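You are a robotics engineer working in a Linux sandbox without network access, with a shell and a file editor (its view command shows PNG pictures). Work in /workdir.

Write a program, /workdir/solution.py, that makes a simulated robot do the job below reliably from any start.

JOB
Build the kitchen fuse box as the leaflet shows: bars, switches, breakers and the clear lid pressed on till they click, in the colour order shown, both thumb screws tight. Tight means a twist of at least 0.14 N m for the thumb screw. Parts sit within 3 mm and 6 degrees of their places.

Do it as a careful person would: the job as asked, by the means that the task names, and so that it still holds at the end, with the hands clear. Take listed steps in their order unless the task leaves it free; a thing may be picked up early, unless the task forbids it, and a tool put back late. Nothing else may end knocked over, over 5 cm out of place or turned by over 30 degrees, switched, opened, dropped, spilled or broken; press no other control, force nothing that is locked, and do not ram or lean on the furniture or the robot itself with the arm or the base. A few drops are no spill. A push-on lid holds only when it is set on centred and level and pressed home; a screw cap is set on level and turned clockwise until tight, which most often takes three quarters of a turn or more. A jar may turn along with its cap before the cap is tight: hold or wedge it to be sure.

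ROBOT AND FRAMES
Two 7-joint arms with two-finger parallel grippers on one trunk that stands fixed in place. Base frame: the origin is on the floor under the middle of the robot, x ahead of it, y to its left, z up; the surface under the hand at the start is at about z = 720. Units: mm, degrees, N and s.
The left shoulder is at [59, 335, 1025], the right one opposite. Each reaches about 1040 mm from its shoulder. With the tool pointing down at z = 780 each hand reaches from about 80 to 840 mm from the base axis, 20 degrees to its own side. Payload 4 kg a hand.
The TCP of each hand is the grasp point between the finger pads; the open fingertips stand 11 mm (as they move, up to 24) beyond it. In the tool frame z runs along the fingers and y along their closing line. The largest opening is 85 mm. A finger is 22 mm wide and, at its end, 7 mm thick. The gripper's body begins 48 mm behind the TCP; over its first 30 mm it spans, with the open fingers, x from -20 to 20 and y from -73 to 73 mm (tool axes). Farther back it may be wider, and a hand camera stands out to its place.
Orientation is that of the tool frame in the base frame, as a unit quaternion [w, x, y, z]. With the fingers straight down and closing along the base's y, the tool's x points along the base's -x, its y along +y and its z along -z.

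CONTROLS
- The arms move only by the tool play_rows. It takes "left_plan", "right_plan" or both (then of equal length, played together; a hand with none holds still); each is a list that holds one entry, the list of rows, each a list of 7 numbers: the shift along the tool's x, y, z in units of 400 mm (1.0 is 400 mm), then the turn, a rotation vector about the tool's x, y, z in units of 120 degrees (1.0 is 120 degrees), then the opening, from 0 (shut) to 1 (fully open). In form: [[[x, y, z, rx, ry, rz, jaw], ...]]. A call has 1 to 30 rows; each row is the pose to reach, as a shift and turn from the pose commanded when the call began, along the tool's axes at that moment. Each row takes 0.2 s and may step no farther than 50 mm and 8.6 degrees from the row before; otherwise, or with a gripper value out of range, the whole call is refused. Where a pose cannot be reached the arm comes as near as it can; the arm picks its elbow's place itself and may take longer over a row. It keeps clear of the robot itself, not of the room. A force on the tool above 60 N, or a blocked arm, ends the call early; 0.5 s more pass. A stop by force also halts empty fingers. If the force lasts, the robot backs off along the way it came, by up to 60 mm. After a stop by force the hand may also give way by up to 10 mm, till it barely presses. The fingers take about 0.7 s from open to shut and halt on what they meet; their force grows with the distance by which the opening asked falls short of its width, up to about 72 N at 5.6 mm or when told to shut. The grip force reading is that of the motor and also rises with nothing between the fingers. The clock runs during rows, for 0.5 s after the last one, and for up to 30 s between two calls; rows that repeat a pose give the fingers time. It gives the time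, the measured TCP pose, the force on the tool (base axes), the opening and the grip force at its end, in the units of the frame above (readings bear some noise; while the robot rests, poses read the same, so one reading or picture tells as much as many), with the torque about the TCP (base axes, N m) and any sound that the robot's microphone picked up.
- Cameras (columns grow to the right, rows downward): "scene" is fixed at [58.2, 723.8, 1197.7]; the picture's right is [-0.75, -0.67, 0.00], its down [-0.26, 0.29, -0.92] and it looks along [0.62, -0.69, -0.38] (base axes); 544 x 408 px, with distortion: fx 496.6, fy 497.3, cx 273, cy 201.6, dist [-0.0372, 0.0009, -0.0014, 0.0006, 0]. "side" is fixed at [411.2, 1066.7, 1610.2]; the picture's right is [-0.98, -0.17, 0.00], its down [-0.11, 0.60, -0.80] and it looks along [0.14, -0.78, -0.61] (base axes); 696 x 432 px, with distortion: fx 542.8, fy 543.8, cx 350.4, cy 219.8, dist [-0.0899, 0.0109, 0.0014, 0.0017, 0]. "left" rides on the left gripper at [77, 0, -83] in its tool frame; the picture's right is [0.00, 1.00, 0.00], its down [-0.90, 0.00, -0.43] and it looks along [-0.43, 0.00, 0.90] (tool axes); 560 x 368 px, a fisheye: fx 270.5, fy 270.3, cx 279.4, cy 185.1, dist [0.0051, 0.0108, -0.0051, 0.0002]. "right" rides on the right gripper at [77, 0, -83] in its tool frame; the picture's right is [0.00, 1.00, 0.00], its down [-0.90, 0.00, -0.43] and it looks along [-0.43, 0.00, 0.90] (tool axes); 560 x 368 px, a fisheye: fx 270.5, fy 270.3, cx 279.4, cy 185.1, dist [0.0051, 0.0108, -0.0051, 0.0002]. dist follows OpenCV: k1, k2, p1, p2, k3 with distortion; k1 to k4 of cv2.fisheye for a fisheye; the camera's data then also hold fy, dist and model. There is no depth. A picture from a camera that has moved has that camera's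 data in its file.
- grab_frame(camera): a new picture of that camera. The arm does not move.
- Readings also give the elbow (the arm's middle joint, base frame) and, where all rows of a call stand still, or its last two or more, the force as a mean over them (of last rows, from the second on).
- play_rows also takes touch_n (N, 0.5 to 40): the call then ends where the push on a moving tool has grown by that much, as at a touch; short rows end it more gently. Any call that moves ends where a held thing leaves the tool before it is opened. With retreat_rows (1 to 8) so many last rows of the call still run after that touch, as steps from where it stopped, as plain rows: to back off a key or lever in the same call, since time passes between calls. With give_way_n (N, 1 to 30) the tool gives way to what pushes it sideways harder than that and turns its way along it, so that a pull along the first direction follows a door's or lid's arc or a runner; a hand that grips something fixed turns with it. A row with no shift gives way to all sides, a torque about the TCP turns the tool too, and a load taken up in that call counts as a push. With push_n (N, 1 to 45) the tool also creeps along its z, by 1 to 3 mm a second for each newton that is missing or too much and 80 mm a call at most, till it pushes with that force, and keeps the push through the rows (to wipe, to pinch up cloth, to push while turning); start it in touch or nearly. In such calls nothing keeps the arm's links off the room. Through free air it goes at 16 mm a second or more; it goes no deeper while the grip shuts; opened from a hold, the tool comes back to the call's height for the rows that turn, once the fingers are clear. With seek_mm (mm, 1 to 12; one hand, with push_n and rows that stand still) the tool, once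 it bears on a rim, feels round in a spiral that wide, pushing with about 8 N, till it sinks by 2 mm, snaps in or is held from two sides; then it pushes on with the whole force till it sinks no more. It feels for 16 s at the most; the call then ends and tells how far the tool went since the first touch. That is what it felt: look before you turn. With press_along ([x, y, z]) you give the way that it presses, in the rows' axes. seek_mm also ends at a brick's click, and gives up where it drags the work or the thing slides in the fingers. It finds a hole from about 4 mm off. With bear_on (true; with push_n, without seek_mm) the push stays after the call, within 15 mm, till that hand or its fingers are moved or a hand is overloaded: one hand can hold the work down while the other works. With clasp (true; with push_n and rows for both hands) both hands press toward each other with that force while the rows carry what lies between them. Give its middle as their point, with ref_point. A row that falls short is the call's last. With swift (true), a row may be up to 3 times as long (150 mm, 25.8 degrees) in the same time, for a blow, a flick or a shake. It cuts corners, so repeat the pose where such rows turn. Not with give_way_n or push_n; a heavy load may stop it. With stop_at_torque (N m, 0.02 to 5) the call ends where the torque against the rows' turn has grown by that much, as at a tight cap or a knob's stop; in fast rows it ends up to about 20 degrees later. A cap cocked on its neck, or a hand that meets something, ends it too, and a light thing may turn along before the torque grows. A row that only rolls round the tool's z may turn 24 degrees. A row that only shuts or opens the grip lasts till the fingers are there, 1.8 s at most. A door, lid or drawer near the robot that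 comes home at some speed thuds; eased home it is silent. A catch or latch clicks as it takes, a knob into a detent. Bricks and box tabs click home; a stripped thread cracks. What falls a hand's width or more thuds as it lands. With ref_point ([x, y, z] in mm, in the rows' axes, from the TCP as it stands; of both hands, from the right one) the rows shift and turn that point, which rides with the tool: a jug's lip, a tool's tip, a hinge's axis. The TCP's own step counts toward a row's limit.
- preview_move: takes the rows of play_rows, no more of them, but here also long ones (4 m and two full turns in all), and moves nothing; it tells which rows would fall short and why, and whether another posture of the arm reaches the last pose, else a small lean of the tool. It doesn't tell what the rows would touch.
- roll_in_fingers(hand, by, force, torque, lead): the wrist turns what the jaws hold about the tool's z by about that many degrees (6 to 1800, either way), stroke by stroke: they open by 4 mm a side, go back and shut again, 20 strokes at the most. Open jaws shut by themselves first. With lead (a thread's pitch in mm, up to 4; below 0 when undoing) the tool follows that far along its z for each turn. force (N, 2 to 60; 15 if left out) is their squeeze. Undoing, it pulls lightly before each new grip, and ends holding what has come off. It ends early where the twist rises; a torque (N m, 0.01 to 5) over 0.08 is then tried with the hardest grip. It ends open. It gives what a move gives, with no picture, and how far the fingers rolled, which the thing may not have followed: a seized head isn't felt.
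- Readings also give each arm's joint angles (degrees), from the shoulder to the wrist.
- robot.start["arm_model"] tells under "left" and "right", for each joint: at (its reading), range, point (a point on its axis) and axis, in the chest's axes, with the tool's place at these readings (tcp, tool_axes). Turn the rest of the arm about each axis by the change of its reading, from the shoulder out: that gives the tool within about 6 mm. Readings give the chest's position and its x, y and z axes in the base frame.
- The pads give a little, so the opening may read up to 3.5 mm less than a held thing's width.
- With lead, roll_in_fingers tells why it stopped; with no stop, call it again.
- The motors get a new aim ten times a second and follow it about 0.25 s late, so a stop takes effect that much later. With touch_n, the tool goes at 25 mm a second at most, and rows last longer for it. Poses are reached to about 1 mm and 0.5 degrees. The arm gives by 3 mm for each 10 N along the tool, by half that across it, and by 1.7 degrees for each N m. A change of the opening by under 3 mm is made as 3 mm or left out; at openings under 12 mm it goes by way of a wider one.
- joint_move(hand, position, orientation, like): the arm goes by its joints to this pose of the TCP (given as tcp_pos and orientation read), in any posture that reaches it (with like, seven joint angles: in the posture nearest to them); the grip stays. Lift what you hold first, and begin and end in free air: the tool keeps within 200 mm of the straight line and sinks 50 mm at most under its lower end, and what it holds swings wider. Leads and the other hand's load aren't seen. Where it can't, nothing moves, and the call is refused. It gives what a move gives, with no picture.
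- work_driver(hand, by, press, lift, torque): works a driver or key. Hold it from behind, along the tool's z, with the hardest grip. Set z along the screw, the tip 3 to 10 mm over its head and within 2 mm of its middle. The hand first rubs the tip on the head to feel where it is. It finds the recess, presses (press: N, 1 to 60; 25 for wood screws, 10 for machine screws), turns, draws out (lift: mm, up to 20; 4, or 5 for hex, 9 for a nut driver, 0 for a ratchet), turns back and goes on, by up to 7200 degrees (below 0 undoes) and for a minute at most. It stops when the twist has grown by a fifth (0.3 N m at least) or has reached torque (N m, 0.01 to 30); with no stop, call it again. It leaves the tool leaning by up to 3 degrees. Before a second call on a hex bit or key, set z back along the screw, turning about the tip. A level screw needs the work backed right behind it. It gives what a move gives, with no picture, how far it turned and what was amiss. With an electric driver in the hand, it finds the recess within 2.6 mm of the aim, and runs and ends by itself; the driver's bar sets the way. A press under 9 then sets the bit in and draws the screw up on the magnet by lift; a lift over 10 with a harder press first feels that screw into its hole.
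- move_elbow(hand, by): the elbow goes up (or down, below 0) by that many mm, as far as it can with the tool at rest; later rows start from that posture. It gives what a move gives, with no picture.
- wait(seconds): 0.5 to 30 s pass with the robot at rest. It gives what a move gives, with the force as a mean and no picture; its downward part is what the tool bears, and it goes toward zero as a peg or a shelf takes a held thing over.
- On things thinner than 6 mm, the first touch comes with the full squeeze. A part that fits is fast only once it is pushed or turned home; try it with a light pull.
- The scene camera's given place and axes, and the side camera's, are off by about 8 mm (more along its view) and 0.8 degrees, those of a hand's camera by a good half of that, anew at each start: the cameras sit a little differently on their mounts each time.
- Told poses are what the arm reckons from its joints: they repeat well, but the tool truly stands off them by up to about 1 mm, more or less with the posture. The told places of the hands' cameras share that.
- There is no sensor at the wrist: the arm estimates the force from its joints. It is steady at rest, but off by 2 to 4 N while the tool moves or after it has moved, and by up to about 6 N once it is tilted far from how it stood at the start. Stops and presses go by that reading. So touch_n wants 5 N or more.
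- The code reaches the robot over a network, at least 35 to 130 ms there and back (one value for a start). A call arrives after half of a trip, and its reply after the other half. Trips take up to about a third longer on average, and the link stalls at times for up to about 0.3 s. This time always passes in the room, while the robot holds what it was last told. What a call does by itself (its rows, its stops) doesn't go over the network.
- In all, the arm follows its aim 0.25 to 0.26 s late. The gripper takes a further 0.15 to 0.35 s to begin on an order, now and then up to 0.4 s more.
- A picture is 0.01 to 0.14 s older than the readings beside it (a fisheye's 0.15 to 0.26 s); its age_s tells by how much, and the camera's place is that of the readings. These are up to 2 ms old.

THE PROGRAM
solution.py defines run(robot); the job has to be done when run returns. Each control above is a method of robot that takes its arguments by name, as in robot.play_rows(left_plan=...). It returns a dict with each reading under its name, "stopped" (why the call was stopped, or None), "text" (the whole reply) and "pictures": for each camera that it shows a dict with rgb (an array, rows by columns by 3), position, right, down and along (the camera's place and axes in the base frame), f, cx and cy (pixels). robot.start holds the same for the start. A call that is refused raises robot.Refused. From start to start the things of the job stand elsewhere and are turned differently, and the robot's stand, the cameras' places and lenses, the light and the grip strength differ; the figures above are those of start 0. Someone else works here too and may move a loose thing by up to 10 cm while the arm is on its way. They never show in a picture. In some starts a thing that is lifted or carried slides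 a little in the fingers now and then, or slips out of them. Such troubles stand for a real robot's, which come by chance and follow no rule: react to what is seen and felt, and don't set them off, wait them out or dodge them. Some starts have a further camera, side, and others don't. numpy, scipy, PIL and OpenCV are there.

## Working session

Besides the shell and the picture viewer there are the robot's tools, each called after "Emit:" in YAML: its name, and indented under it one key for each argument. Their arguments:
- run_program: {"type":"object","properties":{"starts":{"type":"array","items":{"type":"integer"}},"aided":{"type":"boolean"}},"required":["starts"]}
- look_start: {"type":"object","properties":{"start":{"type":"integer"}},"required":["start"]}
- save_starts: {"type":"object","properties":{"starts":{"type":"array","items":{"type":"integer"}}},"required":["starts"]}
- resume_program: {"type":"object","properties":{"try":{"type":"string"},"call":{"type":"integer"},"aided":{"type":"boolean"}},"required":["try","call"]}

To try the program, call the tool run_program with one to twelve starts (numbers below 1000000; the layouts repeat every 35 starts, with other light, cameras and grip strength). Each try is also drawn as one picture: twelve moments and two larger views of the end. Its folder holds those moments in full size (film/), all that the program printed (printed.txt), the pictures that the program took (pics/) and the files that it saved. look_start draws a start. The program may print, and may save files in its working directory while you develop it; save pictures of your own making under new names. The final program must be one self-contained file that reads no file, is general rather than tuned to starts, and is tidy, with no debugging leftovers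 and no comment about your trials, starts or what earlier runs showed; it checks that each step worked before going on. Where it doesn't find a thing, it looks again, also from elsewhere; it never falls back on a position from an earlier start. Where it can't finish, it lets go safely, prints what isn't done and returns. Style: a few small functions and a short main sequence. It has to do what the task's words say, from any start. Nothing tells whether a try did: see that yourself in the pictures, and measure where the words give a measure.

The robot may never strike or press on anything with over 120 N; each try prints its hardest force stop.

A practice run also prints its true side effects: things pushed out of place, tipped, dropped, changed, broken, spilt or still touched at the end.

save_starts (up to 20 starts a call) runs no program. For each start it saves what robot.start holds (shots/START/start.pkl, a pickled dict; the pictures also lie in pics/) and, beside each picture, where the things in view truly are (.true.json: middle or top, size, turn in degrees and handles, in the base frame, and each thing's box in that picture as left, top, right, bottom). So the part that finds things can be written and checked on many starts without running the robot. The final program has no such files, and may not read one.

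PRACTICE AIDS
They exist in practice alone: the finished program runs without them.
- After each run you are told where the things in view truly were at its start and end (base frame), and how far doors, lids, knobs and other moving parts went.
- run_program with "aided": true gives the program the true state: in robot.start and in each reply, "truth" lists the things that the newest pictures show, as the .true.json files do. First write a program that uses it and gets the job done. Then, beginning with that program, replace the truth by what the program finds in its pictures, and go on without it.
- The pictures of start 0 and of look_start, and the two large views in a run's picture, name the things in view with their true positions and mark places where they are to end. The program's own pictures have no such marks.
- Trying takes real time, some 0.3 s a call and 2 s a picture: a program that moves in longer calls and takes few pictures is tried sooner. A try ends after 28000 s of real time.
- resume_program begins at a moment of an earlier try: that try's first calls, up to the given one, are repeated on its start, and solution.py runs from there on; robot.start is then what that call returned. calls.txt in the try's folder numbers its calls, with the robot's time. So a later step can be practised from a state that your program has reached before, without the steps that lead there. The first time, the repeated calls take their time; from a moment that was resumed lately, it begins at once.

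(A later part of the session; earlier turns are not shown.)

Emit:
run_program:
  starts: [4,5,6,7,8,9,10,11,12,13,14]
  aided: true

```text
start 4: the program ran to its end; ended at 17 s after 19 calls; force stops 0; side effects: none; picture: runs/007_start4/film.png
truly, at the start (base frame, mm): cable grommet middle [556.0, 142.0, 746.0], turned -33.0 degrees; cable grommet middle [540.0, 46.0, 746.0], turned -90.0 degrees; cable grommet middle [540.0, -18.0, 746.0], turned -90.0 degrees; busbar middle [592.0, 30.0, 743.0], turned -90.0 degrees; fuse box cover middle [707.0, 293.0, 749.0], turned -90.0 degrees; blue neutral bar middle [525.0, -169.0, 739.0], turned -118.0 degrees; green earth bar middle [532.0, -318.0, 739.0], turned -102.0 degrees; main switch middle [755.0, -175.0, 770.0], turned -90.0 degrees; earth leakage switch middle [523.0, -398.0, 750.0], turned -109.0 degrees; purple breaker middle [755.0, -365.0, 770.0], turned -90.0 degrees; blue breaker middle [653.0, -165.0, 770.0], turned -90.0 degrees; black breaker middle [755.0, -275.0, 770.0], turned -90.0 degrees; black breaker middle [653.0, -235.0, 770.0], turned -90.0 degrees; orange breaker middle [653.0, -365.0, 770.0], turned -90.0 degrees; green breaker middle [755.0, -230.0, 770.0], turned -90.0 degrees; blank module middle [755.0, -320.0, 765.0], turned -90.0 degrees
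truly, at the end (base frame, mm): cable grommet middle [556.0, 142.0, 746.0], turned -33.0 degrees; cable grommet middle [540.0, 46.0, 746.0], turned -90.0 degrees; cable grommet middle [540.0, -18.0, 746.0], turned -90.0 degrees; busbar middle [592.0, 30.0, 743.0], turned -90.0 degrees; fuse box cover middle [707.0, 293.0, 749.0], turned -90.0 degrees; blue neutral bar middle [525.0, -169.0, 739.0], turned -118.0 degrees; green earth bar middle [532.0, -318.0, 739.0], turned -102.0 degrees; main switch middle [755.0, -175.0, 770.0], turned -90.0 degrees; earth leakage switch middle [523.0, -398.0, 750.0], turned -109.0 degrees; purple breaker middle [755.0, -365.0, 770.0], turned -90.0 degrees; blue breaker middle [653.0, -165.0, 770.0], turned -90.0 degrees; black breaker middle [755.0, -275.0, 770.0], turned -90.0 degrees; black breaker middle [653.0, -235.0, 770.0], turned -90.0 degrees; orange breaker middle [653.0, -365.0, 770.0], turned -90.0 degrees; green breaker middle [755.0, -230.0, 770.0], turned -90.0 degrees; blank module middle [755.0, -320.0, 765.0], turned -90.0 degrees

start 5: the program ran to its end; ended at 18 s after 19 calls; force stops 0; side effects: none; picture: runs/007_start5/film.png
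truly, at the start (base frame, mm): cable grommet middle [525.0, -9.0, 746.0], turned 103.0 degrees; cable grommet middle [540.0, -54.0, 746.0], turned -90.0 degrees; cable grommet middle [580.0, 39.0, 746.0], turned -166.0 degrees; busbar middle [592.0, -70.0, 743.0], turned -90.0 degrees; fuse box cover middle [707.0, 193.0, 749.0], turned -90.0 degrees; blue neutral bar middle [557.0, -315.0, 746.0], turned -90.0 degrees; green earth bar middle [530.0, -503.0, 739.0], turned 111.0 degrees; main switch middle [755.0, -275.0, 770.0], turned -90.0 degrees; earth leakage switch middle [653.0, -400.0, 770.0], turned -90.0 degrees; purple breaker middle [755.0, -465.0, 770.0], turned -90.0 degrees; blue breaker middle [653.0, -265.0, 770.0], turned -90.0 degrees; black breaker middle [755.0, -375.0, 770.0], turned -90.0 degrees; black breaker middle [653.0, -335.0, 770.0], turned -90.0 degrees; orange breaker middle [653.0, -465.0, 770.0], turned -90.0 degrees; green breaker middle [755.0, -330.0, 770.0], turned -90.0 degrees; blank module middle [755.0, -420.0, 765.0], turned -90.0 degrees
truly, at the end (base frame, mm): cable grommet middle [525.0, -9.0, 746.0], turned 103.0 degrees; cable grommet middle [540.0, -54.0, 746.0], turned -90.0 degrees; cable grommet middle [580.0, 39.0, 746.0], turned -166.0 degrees; busbar middle [592.0, -70.0, 743.0], turned -90.0 degrees; fuse box cover middle [707.0, 193.0, 749.0], turned -90.0 degrees; blue neutral bar middle [557.0, -315.0, 746.0], turned -90.0 degrees; green earth bar middle [530.0, -503.0, 739.0], turned 111.0 degrees; main switch middle [755.0, -275.0, 770.0], turned -90.0 degrees; earth leakage switch middle [653.0, -400.0, 770.0], turned -90.0 degrees; purple breaker middle [755.0, -465.0, 770.0], turned -90.0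 degrees; blue breaker middle [653.0, -265.0, 770.0], turned -90.0 degrees; black breaker middle [755.0, -375.0, 770.0], turned -90.0 degrees; black breaker middle [653.0, -335.0, 770.0], turned -90.0 degrees; orange breaker middle [653.0, -465.0, 770.0], turned -90.0 degrees; green breaker middle [755.0, -330.0, 770.0], turned -90.0 degrees; blank module middle [755.0, -420.0, 765.0], turned -90.0 degrees

start 6: the program ran to its end; ended at 16 s after 19 calls; force stops 0; side effects: none; picture: runs/007_start6/film.png
truly, at the start (base frame, mm): cable grommet middle [540.0, 160.0, 746.0], turned -90.0 degrees; cable grommet middle [540.0, 96.0, 746.0], turned -90.0 degrees; cable grommet middle [540.0, 32.0, 746.0], turned -90.0 degrees; busbar middle [592.0, 80.0, 743.0], turned -90.0 degrees; fuse box cover middle [707.0, 343.0, 749.0], turned -90.0 degrees; blue neutral bar middle [557.0, -136.0, 739.0], turned 111.0 degrees; green earth bar middle [565.0, -237.0, 739.0], turned -68.0 degrees; main switch middle [755.0, -125.0, 770.0], turned -90.0 degrees; earth leakage switch middle [653.0, -250.0, 770.0], turned -90.0 degrees; purple breaker middle [755.0, -315.0, 770.0], turned -90.0 degrees; blue breaker middle [653.0, -115.0, 770.0], turned -90.0 degrees; black breaker middle [755.0, -225.0, 770.0], turned -90.0 degrees; black breaker middle [653.0, -185.0, 770.0], turned -90.0 degrees; orange breaker middle [653.0, -315.0, 770.0], turned -90.0 degrees; green breaker middle [755.0, -180.0, 770.0], turned -90.0 degrees; blank module middle [508.0, -330.0, 738.0], turned -180.0 degrees
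truly, at the end (base frame, mm): cable grommet middle [540.0, 160.0, 746.0], turned -90.0 degrees; cable grommet middle [540.0, 96.0, 746.0], turned -90.0 degrees; cable grommet middle [540.0, 32.0, 746.0], turned -90.0 degrees; busbar middle [592.0, 80.0, 743.0], turned -90.0 degrees; fuse box cover middle [707.0, 343.0, 749.0], turned -90.0 degrees; blue neutral bar middle [557.0, -136.0, 739.0], turned 111.0 degrees; green earth bar middle [565.0, -237.0, 739.0], turned -68.0 degrees; main switch middle [755.0, -125.0, 770.0], turned -90.0 degrees; earth leakage switch middle [653.0, -250.0, 770.0], turned -90.0 degrees; purple breaker middle [755.0, -315.0, 770.0], turned -90.0 degrees; blue breaker middle [653.0, -115.0, 770.0], turned -90.0 degrees; black breaker middle [755.0, -225.0, 770.0], turned -90.0 degrees; black breaker middle [653.0, -185.0, 770.0], turned -90.0 degrees; orange breaker middle [653.0, -315.0, 770.0], turned -90.0 degrees; green breaker middle [755.0, -180.0, 770.0], turned -90.0 degrees; blank module middle [508.0, -330.0, 738.0], turned -180.0 degrees

start 7: the program ran to its end; ended at 19 s after 19 calls; force stops 0; side effects: none; picture: runs/007_start7/film.png
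truly, at the start (base frame, mm): cable grommet middle [523.0, 104.0, 746.0], turned -156.0 degrees; cable grommet middle [540.0, -4.0, 746.0], turned -90.0 degrees; cable grommet middle [614.0, -248.0, 746.0], turned -12.0 degrees; busbar middle [592.0, -20.0, 743.0], turned -90.0 degrees; fuse box cover middle [707.0, 243.0, 749.0], turned -90.0 degrees; blue neutral bar middle [557.0, -265.0, 746.0], turned -90.0 degrees; green earth bar middle [539.0, -453.0, 739.0], turned 135.0 degrees; main switch middle [755.0, -225.0, 770.0], turned -90.0 degrees; earth leakage switch middle [653.0, -350.0, 770.0], turned -90.0 degrees; purple breaker middle [755.0, -415.0, 770.0], turned -90.0 degrees; blue breaker middle [653.0, -215.0, 770.0], turned -90.0 degrees; black breaker middle [755.0, -325.0, 770.0], turned -90.0 degrees; black breaker middle [653.0, -285.0, 770.0], turned -90.0 degrees; orange breaker middle [653.0, -415.0, 770.0], turned -90.0 degrees; green breaker middle [755.0, -280.0, 770.0], turned -90.0 degrees; blank module middle [755.0, -370.0, 765.0], turned -90.0 degrees
truly, at the end (base frame, mm): cable grommet middle [523.0, 104.0, 746.0], turned -156.0 degrees; cable grommet middle [540.0, -4.0, 746.0], turned -90.0 degrees; cable grommet middle [614.0, -248.0, 746.0], turned -12.0 degrees; busbar middle [592.0, -20.0, 743.0], turned -90.0 degrees; fuse box cover middle [707.0, 243.0, 749.0], turned -90.0 degrees; blue neutral bar middle [557.0, -265.0, 746.0], turned -90.0 degrees; green earth bar middle [539.0, -453.0, 739.0], turned 135.0 degrees; main switch middle [755.0, -225.0, 770.0], turned -90.0 degrees; earth leakage switch middle [653.0, -350.0, 770.0], turned -90.0 degrees; purple breaker middle [755.0, -415.0, 770.0], turned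 -90.0 degrees; blue breaker middle [653.0, -215.0, 770.0], turned -90.0 degrees; black breaker middle [755.0, -325.0, 770.0], turned -90.0 degrees; black breaker middle [653.0, -285.0, 770.0], turned -90.0 degrees; orange breaker middle [653.0, -415.0, 770.0], turned -90.0 degrees; green breaker middle [755.0, -280.0, 770.0], turned -90.0 degrees; blank module middle [755.0, -370.0, 765.0], turned -90.0 degrees

start 8: the program ran to its end; ended at 17 s after 19 calls; force stops 0; side effects: none; picture: runs/007_start8/film.png
truly, at the start (base frame, mm): cable grommet middle [525.0, 160.0, 746.0], turned 135.0 degrees; cable grommet middle [542.0, -54.0, 746.0], turned -136.0 degrees; cable grommet middle [578.0, 139.0, 746.0], turned -144.0 degrees; busbar middle [592.0, 30.0, 743.0], turned -90.0 degrees; fuse box cover middle [707.0, 293.0, 749.0], turned -90.0 degrees; blue neutral bar middle [538.0, -248.0, 739.0], turned -40.0 degrees; green earth bar middle [584.0, -335.0, 739.0], turned -86.0 degrees; main switch middle [755.0, -175.0, 770.0], turned -90.0 degrees; earth leakage switch middle [519.0, -382.0, 750.0], turned -166.0 degrees; purple breaker middle [755.0, -365.0, 770.0], turned -90.0 degrees; blue breaker middle [653.0, -165.0, 770.0], turned -90.0 degrees; black breaker middle [755.0, -275.0, 770.0], turned -90.0 degrees; black breaker middle [653.0, -235.0, 770.0], turned -90.0 degrees; orange breaker middle [653.0, -365.0, 770.0], turned -90.0 degrees; green breaker middle [755.0, -230.0, 770.0], turned -90.0 degrees; blank module middle [830.0, -312.0, 736.0], turned 0.0 degrees
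truly, at the end (base frame, mm): cable grommet middle [525.0, 160.0, 746.0], turned 135.0 degrees; cable grommet middle [542.0, -54.0, 746.0], turned -136.0 degrees; cable grommet middle [578.0, 139.0, 746.0], turned -144.0 degrees; busbar middle [592.0, 30.0, 743.0], turned -90.0 degrees; fuse box cover middle [707.0, 293.0, 749.0], turned -90.0 degrees; blue neutral bar middle [538.0, -248.0, 739.0], turned -40.0 degrees; green earth bar middle [584.0, -335.0, 739.0], turned -86.0 degrees; main switch middle [755.0, -175.0, 770.0], turned -90.0 degrees; earth leakage switch middle [519.0, -382.0, 750.0], turned -166.0 degrees; purple breaker middle [755.0, -365.0, 770.0], turned -90.0 degrees; blue breaker middle [653.0, -165.0, 770.0], turned -90.0 degrees; black breaker middle [755.0, -275.0, 770.0], turned -90.0 degrees; black breaker middle [653.0, -235.0, 770.0], turned -90.0 degrees; orange breaker middle [653.0, -365.0, 770.0], turned -90.0 degrees; green breaker middle [755.0, -230.0, 770.0], turned -90.0 degrees; blank module middle [830.0, -312.0, 736.0], turned 0.0 degrees

start 9: the program ran to its end; ended at 15 s after 19 calls; force stops 0; side effects: none; picture: runs/007_start9/film.png
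truly, at the start (base frame, mm): cable grommet middle [540.0, 160.0, 746.0], turned -90.0 degrees; cable grommet middle [540.0, 96.0, 746.0], turned -90.0 degrees; cable grommet middle [540.0, 32.0, 746.0], turned -90.0 degrees; busbar middle [592.0, 80.0, 743.0], turned -90.0 degrees; fuse box cover middle [748.0, 365.0, 749.0], turned 104.0 degrees; blue neutral bar middle [516.0, -158.0, 737.0], turned -28.0 degrees; green earth bar middle [585.0, -369.0, 731.0], turned -178.0 degrees; main switch middle [755.0, -125.0, 770.0], turned -90.0 degrees; earth leakage switch middle [533.0, -259.0, 750.0], turned -157.0 degrees; purple breaker middle [755.0, -315.0, 770.0], turned -90.0 degrees; blue breaker middle [653.0, -115.0, 770.0], turned -90.0 degrees; black breaker middle [755.0, -225.0, 770.0], turned -90.0 degrees; black breaker middle [653.0, -185.0, 770.0], turned -90.0 degrees; orange breaker middle [653.0, -315.0, 770.0], turned -90.0 degrees; green breaker middle [755.0, -180.0, 770.0], turned -90.0 degrees; blank module middle [755.0, -270.0, 765.0], turned -90.0 degrees
truly, at the end (base frame, mm): cable grommet middle [540.0, 160.0, 746.0], turned -90.0 degrees; cable grommet middle [540.0, 96.0, 746.0], turned -90.0 degrees; cable grommet middle [540.0, 32.0, 746.0], turned -90.0 degrees; busbar middle [592.0, 80.0, 743.0], turned -90.0 degrees; fuse box cover middle [748.0, 365.0, 749.0], turned 104.0 degrees; blue neutral bar middle [516.0, -158.0, 737.0], turned -28.0 degrees; green earth bar middle [585.0, -369.0, 731.0], turned -178.0 degrees; main switch middle [755.0, -125.0, 770.0], turned -90.0 degrees; earth leakage switch middle [533.0, -259.0, 750.0], turned -157.0 degrees; purple breaker middle [755.0, -315.0, 770.0], turned -90.0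 degrees; blue breaker middle [653.0, -115.0, 770.0], turned -90.0 degrees; black breaker middle [755.0, -225.0, 770.0], turned -90.0 degrees; black breaker middle [653.0, -185.0, 770.0], turned -90.0 degrees; orange breaker middle [653.0, -315.0, 770.0], turned -90.0 degrees; green breaker middle [755.0, -180.0, 770.0], turned -90.0 degrees; blank module middle [755.0, -270.0, 765.0], turned -90.0 degrees

start 10: the program ran to its end; ended at 16 s after 19 calls; force stops 0; side effects: none; picture: runs/007_start10/film.png
truly, at the start (base frame, mm): cable grommet middle [540.0, 110.0, 746.0], turned -90.0 degrees; cable grommet middle [540.0, 46.0, 746.0], turned -90.0 degrees; cable grommet middle [540.0, -18.0, 746.0], turned -90.0 degrees; busbar middle [592.0, 30.0, 743.0], turned -90.0 degrees; fuse box cover middle [749.0, 352.0, 747.0], turned -4.0 degrees; blue neutral bar middle [561.0, -198.0, 739.0], turned -142.0 degrees; green earth bar middle [517.0, -328.0, 737.0], turned 58.0 degrees; main switch middle [755.0, -175.0, 770.0], turned -90.0 degrees; earth leakage switch middle [653.0, -300.0, 770.0], turned -90.0 degrees; purple breaker middle [755.0, -365.0, 770.0], turned -90.0 degrees; blue breaker middle [653.0, -165.0, 770.0], turned -90.0 degrees; black breaker middle [755.0, -275.0, 770.0], turned -90.0 degrees; black breaker middle [653.0, -235.0, 770.0], turned -90.0 degrees; orange breaker middle [653.0, -365.0, 770.0], turned -90.0 degrees; green breaker middle [755.0, -230.0, 770.0], turned -90.0 degrees; blank module middle [780.0, -315.0, 765.0], turned -91.0 degrees
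truly, at the end (base frame, mm): cable grommet middle [540.0, 110.0, 746.0], turned -90.0 degrees; cable grommet middle [540.0, 46.0, 746.0], turned -90.0 degrees; cable grommet middle [540.0, -18.0, 746.0], turned -90.0 degrees; busbar middle [592.0, 30.0, 743.0], turned -90.0 degrees; fuse box cover middle [749.0, 352.0, 747.0], turned -4.0 degrees; blue neutral bar middle [561.0, -198.0, 739.0], turned -142.0 degrees; green earth bar middle [517.0, -328.0, 737.0], turned 58.0 degrees; main switch middle [755.0, -175.0, 770.0], turned -90.0 degrees; earth leakage switch middle [653.0, -300.0, 770.0], turned -90.0 degrees; purple breaker middle [755.0, -365.0, 770.0], turned -90.0 degrees; blue breaker middle [653.0, -165.0, 770.0], turned -90.0 degrees; black breaker middle [755.0, -275.0, 770.0], turned -90.0 degrees; black breaker middle [653.0, -235.0, 770.0], turned -90.0 degrees; orange breaker middle [653.0, -365.0, 770.0], turned -90.0 degrees; green breaker middle [755.0, -230.0, 770.0], turned -90.0 degrees; blank module middle [780.0, -315.0, 765.0], turned -91.0 degrees

start 11: the program ran to its end; ended at 16 s after 19 calls; force stops 0; side effects: none; picture: runs/007_start11/film.png
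truly, at the start (base frame, mm): cable grommet middle [540.0, 110.0, 746.0], turned -90.0 degrees; cable grommet middle [566.0, -172.0, 746.0], turned 5.0 degrees; cable grommet middle [540.0, -18.0, 746.0], turned -90.0 degrees; busbar middle [592.0, 30.0, 743.0], turned -90.0 degrees; fuse box cover middle [707.0, 293.0, 749.0], turned -90.0 degrees; blue neutral bar middle [530.0, -201.0, 739.0], turned 90.0 degrees; green earth bar middle [535.0, -281.0, 739.0], turned 100.0 degrees; main switch middle [755.0, -175.0, 770.0], turned -90.0 degrees; earth leakage switch middle [639.0, -296.0, 750.0], turned 43.0 degrees; purple breaker middle [755.0, -365.0, 770.0], turned -90.0 degrees; blue breaker middle [653.0, -165.0, 770.0], turned -90.0 degrees; black breaker middle [755.0, -275.0, 770.0], turned -90.0 degrees; black breaker middle [653.0, -235.0, 770.0], turned -90.0 degrees; orange breaker middle [653.0, -365.0, 770.0], turned -90.0 degrees; green breaker middle [755.0, -230.0, 770.0], turned -90.0 degrees; blank module middle [755.0, -320.0, 765.0], turned -90.0 degrees
truly, at the end (base frame, mm): cable grommet middle [540.0, 110.0, 746.0], turned -90.0 degrees; cable grommet middle [566.0, -172.0, 746.0], turned 5.0 degrees; cable grommet middle [540.0, -18.0, 746.0], turned -90.0 degrees; busbar middle [592.0, 30.0, 743.0], turned -90.0 degrees; fuse box cover middle [707.0, 293.0, 749.0], turned -90.0 degrees; blue neutral bar middle [530.0, -201.0, 739.0], turned 90.0 degrees; green earth bar middle [535.0, -281.0, 739.0], turned 100.0 degrees; main switch middle [755.0, -175.0, 770.0], turned -90.0 degrees; earth leakage switch middle [639.0, -296.0, 750.0], turned 43.0 degrees; purple breaker middle [755.0, -365.0, 770.0], turned -90.0 degrees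; blue breaker middle [653.0, -165.0, 770.0], turned -90.0 degrees; black breaker middle [755.0, -275.0, 770.0], turned -90.0 degrees; black breaker middle [653.0, -235.0, 770.0], turned -90.0 degrees; orange breaker middle [653.0, -365.0, 770.0], turned -90.0 degrees; green breaker middle [755.0, -230.0, 770.0], turned -90.0 degrees; blank module middle [755.0, -320.0, 765.0], turned -90.0 degrees

start 12: the program ran to its end; ended at 18 s after 19 calls; force stops 0; side effects: none; picture: runs/007_start12/film.png
truly, at the start (base frame, mm): cable grommet middle [540.0, 60.0, 746.0], turned -90.0 degrees; cable grommet middle [475.0, 240.0, 725.0], turned 134.0 degrees; cable grommet middle [493.0, -150.0, 725.0], turned 83.0 degrees; busbar middle [592.0, -20.0, 743.0], turned -90.0 degrees; fuse box cover middle [707.0, 243.0, 749.0], turned -90.0 degrees; blue neutral bar middle [557.0, -265.0, 746.0], turned -90.0 degrees; green earth bar middle [592.0, -335.0, 739.0], turned 145.0 degrees; main switch middle [755.0, -225.0, 770.0], turned -90.0 degrees; earth leakage switch middle [842.0, -448.0, 744.0], turned 0.0 degrees; purple breaker middle [755.0, -415.0, 770.0], turned -90.0 degrees; blue breaker middle [653.0, -215.0, 770.0], turned -90.0 degrees; black breaker middle [755.0, -325.0, 770.0], turned -90.0 degrees; black breaker middle [653.0, -285.0, 770.0], turned -90.0 degrees; orange breaker middle [653.0, -415.0, 770.0], turned -90.0 degrees; green breaker middle [755.0, -280.0, 770.0], turned -90.0 degrees; blank module middle [755.0, -370.0, 765.0], turned -90.0 degrees
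truly, at the end (base frame, mm): cable grommet middle [540.0, 60.0, 746.0], turned -90.0 degrees; cable grommet middle [475.0, 240.0, 725.0], turned 134.0 degrees; cable grommet middle [493.0, -150.0, 725.0], turned 83.0 degrees; busbar middle [592.0, -20.0, 743.0], turned -90.0 degrees; fuse box cover middle [707.0, 243.0, 749.0], turned -90.0 degrees; blue neutral bar middle [557.0, -265.0, 746.0], turned -90.0 degrees; green earth bar middle [592.0, -335.0, 739.0], turned 145.0 degrees; main switch middle [755.0, -225.0, 770.0], turned -90.0 degrees; earth leakage switch middle [842.0, -448.0, 744.0], turned 0.0 degrees; purple breaker middle [755.0, -415.0, 770.0], turned -90.0 degrees; blue breaker middle [653.0, -215.0, 770.0], turned -90.0 degrees; black breaker middle [755.0, -325.0, 770.0], turned -90.0 degrees; black breaker middle [653.0, -285.0, 770.0], turned -90.0 degrees; orange breaker middle [653.0, -415.0, 770.0], turned -90.0 degrees; green breaker middle [755.0, -280.0, 770.0], turned -90.0 degrees; blank module middle [755.0, -370.0, 765.0], turned -90.0 degrees

start 13: the program ran to its end; ended at 18 s after 19 calls; force stops 0; side effects: none; picture: runs/007_start13/film.png
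truly, at the start (base frame, mm): cable grommet middle [540.0, 210.0, 746.0], turned -90.0 degrees; cable grommet middle [493.0, 52.0, 725.0], turned -88.0 degrees; cable grommet middle [565.0, 252.0, 746.0], turned 15.0 degrees; busbar middle [592.0, 130.0, 743.0], turned -90.0 degrees; fuse box cover middle [707.0, 393.0, 749.0], turned -90.0 degrees; blue neutral bar middle [590.0, -152.0, 739.0], turned 88.0 degrees; green earth bar middle [539.0, -199.0, 739.0], turned -14.0 degrees; main switch middle [755.0, -75.0, 770.0], turned -90.0 degrees; earth leakage switch middle [653.0, -200.0, 770.0], turned -90.0 degrees; purple breaker middle [755.0, -265.0, 770.0], turned -90.0 degrees; blue breaker middle [653.0, -65.0, 770.0], turned -90.0 degrees; black breaker middle [755.0, -175.0, 770.0], turned -90.0 degrees; black breaker middle [653.0, -135.0, 770.0], turned -90.0 degrees; orange breaker middle [653.0, -265.0, 770.0], turned -90.0 degrees; green breaker middle [755.0, -130.0, 770.0], turned -90.0 degrees; blank module middle [755.0, -220.0, 765.0], turned -90.0 degrees
truly, at the end (base frame, mm): cable grommet middle [540.0, 210.0, 746.0], turned -90.0 degrees; cable grommet middle [493.0, 52.0, 725.0], turned -88.0 degrees; cable grommet middle [565.0, 252.0, 746.0], turned 15.0 degrees; busbar middle [592.0, 130.0, 743.0], turned -90.0 degrees; fuse box cover middle [707.0, 393.0, 749.0], turned -90.0 degrees; blue neutral bar middle [590.0, -152.0, 739.0], turned 88.0 degrees; green earth bar middle [539.0, -199.0, 739.0], turned -14.0 degrees; main switch middle [755.0, -75.0, 770.0], turned -90.0 degrees; earth leakage switch middle [653.0, -200.0, 770.0], turned -90.0 degrees; purple breaker middle [755.0, -265.0, 770.0], turned -90.0 degrees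; blue breaker middle [653.0, -65.0, 770.0], turned -90.0 degrees; black breaker middle [755.0, -175.0, 770.0], turned -90.0 degrees; black breaker middle [653.0, -135.0, 770.0], turned -90.0 degrees; orange breaker middle [653.0, -265.0, 770.0], turned -90.0 degrees; green breaker middle [755.0, -130.0, 770.0], turned -90.0 degrees; blank module middle [755.0, -220.0, 765.0], turned -90.0 degrees

start 14: the program ran to its end; ended at 16 s after 19 calls; force stops 0; side effects: none; picture: runs/007_start14/film.png
truly, at the start (base frame, mm): cable grommet middle [587.0, 381.0, 746.0], turned 152.0 degrees; cable grommet middle [540.0, 46.0, 746.0], turned -90.0 degrees; cable grommet middle [540.0, -18.0, 746.0], turned -90.0 degrees; busbar middle [592.0, 30.0, 743.0], turned -90.0 degrees; fuse box cover middle [707.0, 293.0, 749.0], turned -90.0 degrees; blue neutral bar middle [593.0, -204.0, 739.0], turned 5.0 degrees; green earth bar middle [547.0, -271.0, 739.0], turned -1.0 degrees; main switch middle [755.0, -175.0, 770.0], turned -90.0 degrees; earth leakage switch middle [546.0, -399.0, 750.0], turned -99.0 degrees; purple breaker middle [755.0, -365.0, 770.0], turned -90.0 degrees; blue breaker middle [653.0, -165.0, 770.0], turned -90.0 degrees; black breaker middle [755.0, -275.0, 770.0], turned -90.0 degrees; black breaker middle [653.0, -235.0, 770.0], turned -90.0 degrees; orange breaker middle [653.0, -365.0, 770.0], turned -90.0 degrees; green breaker middle [755.0, -230.0, 770.0], turned -90.0 degrees; blank module middle [755.0, -320.0, 765.0], turned -90.0 degrees
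truly, at the end (base frame, mm): cable grommet middle [587.0, 381.0, 746.0], turned 152.0 degrees; cable grommet middle [540.0, 46.0, 746.0], turned -90.0 degrees; cable grommet middle [540.0, -18.0, 746.0], turned -90.0 degrees; busbar middle [592.0, 30.0, 743.0], turned -90.0 degrees; fuse box cover middle [707.0, 293.0, 749.0], turned -90.0 degrees; blue neutral bar middle [593.0, -204.0, 739.0], turned 5.0 degrees; green earth bar middle [547.0, -271.0, 739.0], turned -1.0 degrees; main switch middle [755.0, -175.0, 770.0], turned -90.0 degrees; earth leakage switch middle [546.0, -399.0, 750.0], turned -99.0 degrees; purple breaker middle [755.0, -365.0, 770.0], turned -90.0 degrees; blue breaker middle [653.0, -165.0, 770.0], turned -90.0 degrees; black breaker middle [755.0, -275.0, 770.0], turned -90.0 degrees; black breaker middle [653.0, -235.0, 770.0], turned -90.0 degrees; orange breaker middle [653.0, -365.0, 770.0], turned -90.0 degrees; green breaker middle [755.0, -230.0, 770.0], turned -90.0 degrees; blank module middle [755.0, -320.0, 765.0], turned -90.0 degrees
```

Emit:
run_program:
  starts: [15,16,17,18,19,20,21,22,23,24]
  aided: true

```text
start 15: the program ran to its end; ended at 15 s after 19 calls; force stops 0; side effects: none; picture: runs/008_start15/film.png
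truly, at the start (base frame, mm): cable grommet middle [602.0, 154.0, 746.0], turned 89.0 degrees; cable grommet middle [497.0, -236.0, 725.0], turned -66.0 degrees; cable grommet middle [504.0, -28.0, 725.0], turned 105.0 degrees; busbar middle [592.0, 30.0, 743.0], turned -90.0 degrees; fuse box cover middle [707.0, 293.0, 749.0], turned -90.0 degrees; blue neutral bar middle [557.0, -215.0, 746.0], turned -90.0 degrees; green earth bar middle [612.0, -399.0, 739.0], turned -6.0 degrees; main switch middle [755.0, -175.0, 770.0], turned -90.0 degrees; earth leakage switch middle [653.0, -300.0, 770.0], turned -90.0 degrees; purple breaker middle [755.0, -365.0, 770.0], turned -90.0 degrees; blue breaker middle [653.0, -165.0, 770.0], turned -90.0 degrees; black breaker middle [755.0, -275.0, 770.0], turned -90.0 degrees; black breaker middle [653.0, -235.0, 770.0], turned -90.0 degrees; orange breaker middle [653.0, -365.0, 770.0], turned -90.0 degrees; green breaker middle [755.0, -230.0, 770.0], turned -90.0 degrees; blank module middle [755.0, -320.0, 765.0], turned -90.0 degrees
truly, at the end (base frame, mm): cable grommet middle [602.0, 154.0, 746.0], turned 89.0 degrees; cable grommet middle [497.0, -236.0, 725.0], turned -66.0 degrees; cable grommet middle [504.0, -28.0, 725.0], turned 105.0 degrees; busbar middle [592.0, 30.0, 743.0], turned -90.0 degrees; fuse box cover middle [707.0, 293.0, 749.0], turned -90.0 degrees; blue neutral bar middle [557.0, -215.0, 746.0], turned -90.0 degrees; green earth bar middle [612.0, -399.0, 739.0], turned -6.0 degrees; main switch middle [755.0, -175.0, 770.0], turned -90.0 degrees; earth leakage switch middle [653.0, -300.0, 770.0], turned -90.0 degrees; purple breaker middle [755.0, -365.0, 770.0], turned -90.0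 degrees; blue breaker middle [653.0, -165.0, 770.0], turned -90.0 degrees; black breaker middle [755.0, -275.0, 770.0], turned -90.0 degrees; black breaker middle [653.0, -235.0, 770.0], turned -90.0 degrees; orange breaker middle [653.0, -365.0, 770.0], turned -90.0 degrees; green breaker middle [755.0, -230.0, 770.0], turned -90.0 degrees; blank module middle [755.0, -320.0, 765.0], turned -90.0 degrees

start 16: the program ran to its end; ended at 16 s after 19 calls; force stops 0; side effects: none; picture: runs/008_start16/film.png
truly, at the start (base frame, mm): cable grommet middle [586.0, 187.0, 746.0], turned 179.0 degrees; cable grommet middle [491.0, 54.0, 725.0], turned -93.0 degrees; cable grommet middle [540.0, 32.0, 746.0], turned -90.0 degrees; busbar middle [592.0, 80.0, 743.0], turned -90.0 degrees; fuse box cover middle [707.0, 343.0, 749.0], turned -90.0 degrees; blue neutral bar middle [567.0, -139.0, 739.0], turned -154.0 degrees; green earth bar middle [537.0, -354.0, 739.0], turned 149.0 degrees; main switch middle [755.0, -125.0, 770.0], turned -90.0 degrees; earth leakage switch middle [653.0, -250.0, 770.0], turned -90.0 degrees; purple breaker middle [755.0, -315.0, 770.0], turned -90.0 degrees; blue breaker middle [653.0, -115.0, 770.0], turned -90.0 degrees; black breaker middle [755.0, -225.0, 770.0], turned -90.0 degrees; black breaker middle [653.0, -185.0, 770.0], turned -90.0 degrees; orange breaker middle [653.0, -315.0, 770.0], turned -90.0 degrees; green breaker middle [755.0, -180.0, 770.0], turned -90.0 degrees; blank module middle [833.0, -325.0, 736.0], turned 0.0 degrees
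truly, at the end (base frame, mm): cable grommet middle [586.0, 187.0, 746.0], turned 179.0 degrees; cable grommet middle [491.0, 54.0, 725.0], turned -93.0 degrees; cable grommet middle [540.0, 32.0, 746.0], turned -90.0 degrees; busbar middle [592.0, 80.0, 743.0], turned -90.0 degrees; fuse box cover middle [707.0, 343.0, 749.0], turned -90.0 degrees; blue neutral bar middle [567.0, -139.0, 739.0], turned -154.0 degrees; green earth bar middle [537.0, -354.0, 739.0], turned 149.0 degrees; main switch middle [755.0, -125.0, 770.0], turned -90.0 degrees; earth leakage switch middle [653.0, -250.0, 770.0], turned -90.0 degrees; purple breaker middle [755.0, -315.0, 770.0], turned -90.0 degrees; blue breaker middle [653.0, -115.0, 770.0], turned -90.0 degrees; black breaker middle [755.0, -225.0, 770.0], turned -90.0 degrees; black breaker middle [653.0, -185.0, 770.0], turned -90.0 degrees; orange breaker middle [653.0, -315.0, 770.0], turned -90.0 degrees; green breaker middle [755.0, -180.0, 770.0], turned -90.0 degrees; blank module middle [833.0, -325.0, 736.0], turned 0.0 degrees

start 17: the program ran to its end; ended at 17 s after 19 calls; force stops 0; side effects: none; picture: runs/008_start17/film.png
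truly, at the start (base frame, mm): cable grommet middle [528.0, -142.0, 746.0], turned -38.0 degrees; cable grommet middle [497.0, 169.0, 725.0], turned -59.0 degrees; cable grommet middle [540.0, -18.0, 746.0], turned -90.0 degrees; busbar middle [592.0, 30.0, 743.0], turned -90.0 degrees; fuse box cover middle [707.0, 293.0, 749.0], turned -90.0 degrees; blue neutral bar middle [540.0, -232.0, 739.0], turned -146.0 degrees; green earth bar middle [562.0, -400.0, 739.0], turned 82.0 degrees; main switch middle [755.0, -175.0, 770.0], turned -90.0 degrees; earth leakage switch middle [619.0, -315.0, 750.0], turned -85.0 degrees; purple breaker middle [755.0, -365.0, 770.0], turned -90.0 degrees; blue breaker middle [653.0, -165.0, 770.0], turned -90.0 degrees; black breaker middle [755.0, -275.0, 770.0], turned -90.0 degrees; black breaker middle [653.0, -235.0, 770.0], turned -90.0 degrees; orange breaker middle [653.0, -365.0, 770.0], turned -90.0 degrees; green breaker middle [755.0, -230.0, 770.0], turned -90.0 degrees; blank module middle [755.0, -320.0, 765.0], turned -90.0 degrees
truly, at the end (base frame, mm): cable grommet middle [528.0, -142.0, 746.0], turned -38.0 degrees; cable grommet middle [497.0, 169.0, 725.0], turned -59.0 degrees; cable grommet middle [540.0, -18.0, 746.0], turned -90.0 degrees; busbar middle [592.0, 30.0, 743.0], turned -90.0 degrees; fuse box cover middle [707.0, 293.0, 749.0], turned -90.0 degrees; blue neutral bar middle [540.0, -232.0, 739.0], turned -146.0 degrees; green earth bar middle [562.0, -400.0, 739.0], turned 82.0 degrees; main switch middle [755.0, -175.0, 770.0], turned -90.0 degrees; earth leakage switch middle [619.0, -315.0, 750.0], turned -85.0 degrees; purple breaker middle [755.0, -365.0, 770.0], turned -90.0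 degrees; blue breaker middle [653.0, -165.0, 770.0], turned -90.0 degrees; black breaker middle [755.0, -275.0, 770.0], turned -90.0 degrees; black breaker middle [653.0, -235.0, 770.0], turned -90.0 degrees; orange breaker middle [653.0, -365.0, 770.0], turned -90.0 degrees; green breaker middle [755.0, -230.0, 770.0], turned -90.0 degrees; blank module middle [755.0, -320.0, 765.0], turned -90.0 degrees

start 18: the program ran to its end; ended at 18 s after 19 calls; force stops 0; side effects: none; picture: runs/008_start18/film.png
truly, at the start (base frame, mm): cable grommet middle [506.0, 182.0, 725.0], turned 85.0 degrees; cable grommet middle [540.0, -4.0, 746.0], turned -90.0 degrees; cable grommet middle [540.0, -68.0, 746.0], turned -90.0 degrees; busbar middle [592.0, -20.0, 743.0], turned -90.0 degrees; fuse box cover middle [707.0, 243.0, 749.0], turned -90.0 degrees; blue neutral bar middle [570.0, -294.0, 739.0], turned 62.0 degrees; main switch middle [755.0, -225.0, 770.0], turned -90.0 degrees; earth leakage switch middle [653.0, -350.0, 770.0], turned -90.0 degrees; purple breaker middle [755.0, -415.0, 770.0], turned -90.0 degrees; blue breaker middle [653.0, -215.0, 770.0], turned -90.0 degrees; black breaker middle [755.0, -325.0, 770.0], turned -90.0 degrees; black breaker middle [653.0, -285.0, 770.0], turned -90.0 degrees; orange breaker middle [653.0, -415.0, 770.0], turned -90.0 degrees; green breaker middle [755.0, -280.0, 770.0], turned -90.0 degrees; blank module middle [529.0, -434.0, 741.0], turned -159.0 degrees; thumb screw middle [820.0, -121.0, 730.0], turned 4.0 degrees
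truly, at the end (base frame, mm): cable grommet middle [506.0, 182.0, 725.0], turned 85.0 degrees; cable grommet middle [540.0, -4.0, 746.0], turned -90.0 degrees; cable grommet middle [540.0, -68.0, 746.0], turned -90.0 degrees; busbar middle [592.0, -20.0, 743.0], turned -90.0 degrees; fuse box cover middle [707.0, 243.0, 749.0], turned -90.0 degrees; blue neutral bar middle [570.0, -294.0, 739.0], turned 62.0 degrees; main switch middle [755.0, -225.0, 770.0], turned -90.0 degrees; earth leakage switch middle [653.0, -350.0, 770.0], turned -90.0 degrees; purple breaker middle [755.0, -415.0, 770.0], turned -90.0 degrees; blue breaker middle [653.0, -215.0, 770.0], turned -90.0 degrees; black breaker middle [755.0, -325.0, 770.0], turned -90.0 degrees; black breaker middle [653.0, -285.0, 770.0], turned -90.0 degrees; orange breaker middle [653.0, -415.0, 770.0], turned -90.0 degrees; green breaker middle [755.0, -280.0, 770.0], turned -90.0 degrees; blank module middle [529.0, -434.0, 741.0], turned -159.0 degrees; thumb screw middle [820.0, -121.0, 730.0], turned 4.0 degrees

start 19: the program ran to its end; ended at 17 s after 19 calls; force stops 0; side effects: none; picture: runs/008_start19/film.png
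truly, at the start (base frame, mm): cable grommet middle [509.0, 289.0, 731.0], turned 89.0 degrees; cable grommet middle [591.0, 157.0, 746.0], turned -109.0 degrees; cable grommet middle [494.0, 66.0, 725.0], turned -92.0 degrees; busbar middle [592.0, 30.0, 743.0], turned -90.0 degrees; fuse box cover middle [707.0, 293.0, 749.0], turned -90.0 degrees; blue neutral bar middle [534.0, -219.0, 739.0], turned -46.0 degrees; green earth bar middle [528.0, -306.0, 739.0], turned 14.0 degrees; main switch middle [755.0, -175.0, 770.0], turned -90.0 degrees; earth leakage switch middle [653.0, -300.0, 770.0], turned -90.0 degrees; purple breaker middle [755.0, -365.0, 770.0], turned -90.0 degrees; blue breaker middle [653.0, -165.0, 770.0], turned -90.0 degrees; black breaker middle [755.0, -275.0, 770.0], turned -90.0 degrees; black breaker middle [653.0, -235.0, 770.0], turned -90.0 degrees; orange breaker middle [653.0, -365.0, 770.0], turned -90.0 degrees; green breaker middle [755.0, -230.0, 770.0], turned -90.0 degrees; blank module middle [755.0, -320.0, 765.0], turned -90.0 degrees
truly, at the end (base frame, mm): cable grommet middle [509.0, 289.0, 731.0], turned 89.0 degrees; cable grommet middle [591.0, 157.0, 746.0], turned -109.0 degrees; cable grommet middle [494.0, 66.0, 725.0], turned -92.0 degrees; busbar middle [592.0, 30.0, 743.0], turned -90.0 degrees; fuse box cover middle [707.0, 293.0, 749.0], turned -90.0 degrees; blue neutral bar middle [534.0, -219.0, 739.0], turned -46.0 degrees; green earth bar middle [528.0, -306.0, 739.0], turned 14.0 degrees; main switch middle [755.0, -175.0, 770.0], turned -90.0 degrees; earth leakage switch middle [653.0, -300.0, 770.0], turned -90.0 degrees; purple breaker middle [755.0, -365.0, 770.0], turned -90.0 degrees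; blue breaker middle [653.0, -165.0, 770.0], turned -90.0 degrees; black breaker middle [755.0, -275.0, 770.0], turned -90.0 degrees; black breaker middle [653.0, -235.0, 770.0], turned -90.0 degrees; orange breaker middle [653.0, -365.0, 770.0], turned -90.0 degrees; green breaker middle [755.0, -230.0, 770.0], turned -90.0 degrees; blank module middle [755.0, -320.0, 765.0], turned -90.0 degrees

start 20: the program ran to its end; ended at 17 s after 19 calls; force stops 0; side effects: none; picture: runs/008_start20/film.png
truly, at the start (base frame, mm): cable grommet middle [503.0, 146.0, 725.0], turned -103.0 degrees; cable grommet middle [540.0, 46.0, 746.0], turned -90.0 degrees; cable grommet middle [525.0, -57.0, 746.0], turned 110.0 degrees; busbar middle [592.0, 30.0, 743.0], turned -90.0 degrees; fuse box cover middle [707.0, 293.0, 749.0], turned -90.0 degrees; blue neutral bar middle [547.0, -192.0, 739.0], turned 107.0 degrees; green earth bar middle [523.0, -373.0, 739.0], turned -130.0 degrees; main switch middle [755.0, -175.0, 770.0], turned -90.0 degrees; earth leakage switch middle [541.0, -293.0, 750.0], turned -164.0 degrees; purple breaker middle [755.0, -365.0, 770.0], turned -90.0 degrees; blue breaker middle [653.0, -165.0, 770.0], turned -90.0 degrees; black breaker middle [755.0, -275.0, 770.0], turned -90.0 degrees; black breaker middle [653.0, -235.0, 770.0], turned -90.0 degrees; orange breaker middle [653.0, -365.0, 770.0], turned -90.0 degrees; green breaker middle [755.0, -230.0, 770.0], turned -90.0 degrees; blank module middle [707.0, -322.0, 741.0], turned 72.0 degrees
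truly, at the end (base frame, mm): cable grommet middle [503.0, 146.0, 725.0], turned -103.0 degrees; cable grommet middle [540.0, 46.0, 746.0], turned -90.0 degrees; cable grommet middle [525.0, -57.0, 746.0], turned 110.0 degrees; busbar middle [592.0, 30.0, 743.0], turned -90.0 degrees; fuse box cover middle [707.0, 293.0, 749.0], turned -90.0 degrees; blue neutral bar middle [547.0, -192.0, 739.0], turned 107.0 degrees; green earth bar middle [523.0, -373.0, 739.0], turned -130.0 degrees; main switch middle [755.0, -175.0, 770.0], turned -90.0 degrees; earth leakage switch middle [541.0, -293.0, 750.0], turned -164.0 degrees; purple breaker middle [755.0, -365.0, 770.0], turned -90.0 degrees; blue breaker middle [653.0, -165.0, 770.0], turned -90.0 degrees; black breaker middle [755.0, -275.0, 770.0], turned -90.0 degrees; black breaker middle [653.0, -235.0, 770.0], turned -90.0 degrees; orange breaker middle [653.0, -365.0, 770.0], turned -90.0 degrees; green breaker middle [755.0, -230.0, 770.0], turned -90.0 degrees; blank module middle [707.0, -322.0, 741.0], turned 72.0 degrees

start 21: the program ran to its end; ended at 17 s after 19 calls; force stops 0; side effects: none; picture: runs/008_start21/film.png
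truly, at the start (base frame, mm): cable grommet middle [498.0, -13.0, 725.0], turned 94.0 degrees; cable grommet middle [503.0, 285.0, 725.0], turned -72.0 degrees; cable grommet middle [556.0, 153.0, 746.0], turned -92.0 degrees; busbar middle [592.0, 80.0, 743.0], turned -90.0 degrees; fuse box cover middle [707.0, 343.0, 749.0], turned -90.0 degrees; blue neutral bar middle [528.0, -188.0, 739.0], turned 177.0 degrees; green earth bar middle [547.0, -298.0, 739.0], turned 153.0 degrees; main switch middle [755.0, -125.0, 770.0], turned -90.0 degrees; earth leakage switch middle [653.0, -250.0, 770.0], turned -90.0 degrees; purple breaker middle [755.0, -315.0, 770.0], turned -90.0 degrees; blue breaker middle [653.0, -115.0, 770.0], turned -90.0 degrees; black breaker middle [755.0, -225.0, 770.0], turned -90.0 degrees; black breaker middle [653.0, -185.0, 770.0], turned -90.0 degrees; orange breaker middle [653.0, -315.0, 770.0], turned -90.0 degrees; green breaker middle [755.0, -180.0, 770.0], turned -90.0 degrees; blank module middle [755.0, -270.0, 765.0], turned -90.0 degrees
truly, at the end (base frame, mm): cable grommet middle [498.0, -13.0, 725.0], turned 94.0 degrees; cable grommet middle [503.0, 285.0, 725.0], turned -72.0 degrees; cable grommet middle [556.0, 153.0, 746.0], turned -92.0 degrees; busbar middle [592.0, 80.0, 743.0], turned -90.0 degrees; fuse box cover middle [707.0, 343.0, 749.0], turned -90.0 degrees; blue neutral bar middle [528.0, -188.0, 739.0], turned 177.0 degrees; green earth bar middle [547.0, -298.0, 739.0], turned 153.0 degrees; main switch middle [755.0, -125.0, 770.0], turned -90.0 degrees; earth leakage switch middle [653.0, -250.0, 770.0], turned -90.0 degrees; purple breaker middle [755.0, -315.0, 770.0], turned -90.0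 degrees; blue breaker middle [653.0, -115.0, 770.0], turned -90.0 degrees; black breaker middle [755.0, -225.0, 770.0], turned -90.0 degrees; black breaker middle [653.0, -185.0, 770.0], turned -90.0 degrees; orange breaker middle [653.0, -315.0, 770.0], turned -90.0 degrees; green breaker middle [755.0, -180.0, 770.0], turned -90.0 degrees; blank module middle [755.0, -270.0, 765.0], turned -90.0 degrees

start 22: the program ran to its end; ended at 16 s after 19 calls; force stops 0; side effects: none; picture: runs/008_start22/film.png
truly, at the start (base frame, mm): cable grommet middle [535.0, 386.0, 746.0], turned -72.0 degrees; cable grommet middle [572.0, 145.0, 746.0], turned 178.0 degrees; cable grommet middle [540.0, -18.0, 746.0], turned -90.0 degrees; busbar middle [592.0, 30.0, 743.0], turned -90.0 degrees; fuse box cover middle [786.0, 357.0, 747.0], turned -171.0 degrees; blue neutral bar middle [565.0, -185.0, 739.0], turned -33.0 degrees; green earth bar middle [666.0, -284.0, 739.0], turned -162.0 degrees; main switch middle [755.0, -175.0, 770.0], turned -90.0 degrees; earth leakage switch middle [524.0, -383.0, 750.0], turned -142.0 degrees; purple breaker middle [755.0, -365.0, 770.0], turned -90.0 degrees; blue breaker middle [653.0, -165.0, 770.0], turned -90.0 degrees; black breaker middle [755.0, -275.0, 770.0], turned -90.0 degrees; black breaker middle [653.0, -235.0, 770.0], turned -90.0 degrees; orange breaker middle [653.0, -365.0, 770.0], turned -90.0 degrees; green breaker middle [755.0, -230.0, 770.0], turned -90.0 degrees; blank module middle [698.0, -418.0, 738.0], turned -90.0 degrees
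truly, at the end (base frame, mm): cable grommet middle [535.0, 386.0, 746.0], turned -72.0 degrees; cable grommet middle [572.0, 145.0, 746.0], turned 178.0 degrees; cable grommet middle [540.0, -18.0, 746.0], turned -90.0 degrees; busbar middle [592.0, 30.0, 743.0], turned -90.0 degrees; fuse box cover middle [786.0, 357.0, 747.0], turned -171.0 degrees; blue neutral bar middle [565.0, -185.0, 739.0], turned -33.0 degrees; green earth bar middle [666.0, -284.0, 739.0], turned -162.0 degrees; main switch middle [755.0, -175.0, 770.0], turned -90.0 degrees; earth leakage switch middle [524.0, -383.0, 750.0], turned -142.0 degrees; purple breaker middle [755.0, -365.0, 770.0], turned -90.0 degrees; blue breaker middle [653.0, -165.0, 770.0], turned -90.0 degrees; black breaker middle [755.0, -275.0, 770.0], turned -90.0 degrees; black breaker middle [653.0, -235.0, 770.0], turned -90.0 degrees; orange breaker middle [653.0, -365.0, 770.0], turned -90.0 degrees; green breaker middle [755.0, -230.0, 770.0], turned -90.0 degrees; blank module middle [698.0, -418.0, 738.0], turned -90.0 degrees

start 23: the program ran to its end; ended at 15 s after 19 calls; force stops 0; side effects: none; picture: runs/008_start23/film.png
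truly, at the start (base frame, mm): cable grommet middle [538.0, 59.0, 746.0], turned -104.0 degrees; cable grommet middle [540.0, -54.0, 746.0], turned -90.0 degrees; cable grommet middle [551.0, -278.0, 746.0], turned -38.0 degrees; busbar middle [592.0, -70.0, 743.0], turned -90.0 degrees; fuse box cover middle [707.0, 193.0, 749.0], turned -90.0 degrees; blue neutral bar middle [545.0, -360.0, 739.0], turned -14.0 degrees; green earth bar middle [548.0, -468.0, 739.0], turned 51.0 degrees; main switch middle [755.0, -275.0, 770.0], turned -90.0 degrees; earth leakage switch middle [653.0, -400.0, 770.0], turned -90.0 degrees; purple breaker middle [755.0, -465.0, 770.0], turned -90.0 degrees; blue breaker middle [653.0, -265.0, 770.0], turned -90.0 degrees; black breaker middle [755.0, -375.0, 770.0], turned -90.0 degrees; black breaker middle [653.0, -335.0, 770.0], turned -90.0 degrees; orange breaker middle [653.0, -465.0, 770.0], turned -90.0 degrees; green breaker middle [755.0, -330.0, 770.0], turned -90.0 degrees; blank module middle [820.0, -370.0, 754.0], turned -180.0 degrees
truly, at the end (base frame, mm): cable grommet middle [538.0, 59.0, 746.0], turned -104.0 degrees; cable grommet middle [540.0, -54.0, 746.0], turned -90.0 degrees; cable grommet middle [551.0, -278.0, 746.0], turned -38.0 degrees; busbar middle [592.0, -70.0, 743.0], turned -90.0 degrees; fuse box cover middle [707.0, 193.0, 749.0], turned -90.0 degrees; blue neutral bar middle [545.0, -360.0, 739.0], turned -14.0 degrees; green earth bar middle [548.0, -468.0, 739.0], turned 51.0 degrees; main switch middle [755.0, -275.0, 770.0], turned -90.0 degrees; earth leakage switch middle [653.0, -400.0, 770.0], turned -90.0 degrees; purple breaker middle [755.0, -465.0, 770.0], turned -90.0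 degrees; blue breaker middle [653.0, -265.0, 770.0], turned -90.0 degrees; black breaker middle [755.0, -375.0, 770.0], turned -90.0 degrees; black breaker middle [653.0, -335.0, 770.0], turned -90.0 degrees; orange breaker middle [653.0, -465.0, 770.0], turned -90.0 degrees; green breaker middle [755.0, -330.0, 770.0], turned -90.0 degrees; blank module middle [820.0, -370.0, 754.0], turned -180.0 degrees

start 24: the program ran to its end; ended at 16 s after 19 calls; force stops 0; side effects: none; picture: runs/008_start24/film.png
truly, at the start (base frame, mm): cable grommet middle [540.0, 110.0, 746.0], turned -90.0 degrees; cable grommet middle [559.0, 157.0, 746.0], turned -48.0 degrees; cable grommet middle [540.0, -18.0, 746.0], turned -90.0 degrees; busbar middle [592.0, 30.0, 743.0], turned -90.0 degrees; fuse box cover middle [707.0, 293.0, 749.0], turned -90.0 degrees; blue neutral bar middle [526.0, -186.0, 739.0], turned -142.0 degrees; green earth bar middle [529.0, -341.0, 739.0], turned 71.0 degrees; main switch middle [755.0, -175.0, 770.0], turned -90.0 degrees; earth leakage switch middle [653.0, -300.0, 770.0], turned -90.0 degrees; purple breaker middle [755.0, -365.0, 770.0], turned -90.0 degrees; blue breaker middle [653.0, -165.0, 770.0], turned -90.0 degrees; black breaker middle [755.0, -275.0, 770.0], turned -90.0 degrees; black breaker middle [653.0, -235.0, 770.0], turned -90.0 degrees; orange breaker middle [653.0, -365.0, 770.0], turned -90.0 degrees; green breaker middle [755.0, -230.0, 770.0], turned -90.0 degrees; blank module middle [799.0, -317.0, 741.0], turned -13.0 degrees
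truly, at the end (base frame, mm): cable grommet middle [540.0, 110.0, 746.0], turned -90.0 degrees; cable grommet middle [559.0, 157.0, 746.0], turned -48.0 degrees; cable grommet middle [540.0, -18.0, 746.0], turned -90.0 degrees; busbar middle [592.0, 30.0, 743.0], turned -90.0 degrees; fuse box cover middle [707.0, 293.0, 749.0], turned -90.0 degrees; blue neutral bar middle [526.0, -186.0, 739.0], turned -142.0 degrees; green earth bar middle [529.0, -341.0, 739.0], turned 71.0 degrees; main switch middle [755.0, -175.0, 770.0], turned -90.0 degrees; earth leakage switch middle [653.0, -300.0, 770.0], turned -90.0 degrees; purple breaker middle [755.0, -365.0, 770.0], turned -90.0 degrees; blue breaker middle [653.0, -165.0, 770.0], turned -90.0 degrees; black breaker middle [755.0, -275.0, 770.0], turned -90.0 degrees; black breaker middle [653.0, -235.0, 770.0], turned -90.0 degrees; orange breaker middle [653.0, -365.0, 770.0], turned -90.0 degrees; green breaker middle [755.0, -230.0, 770.0], turned -90.0 degrees; blank module middle [799.0, -317.0, 741.0], turned -13.0 degrees
```

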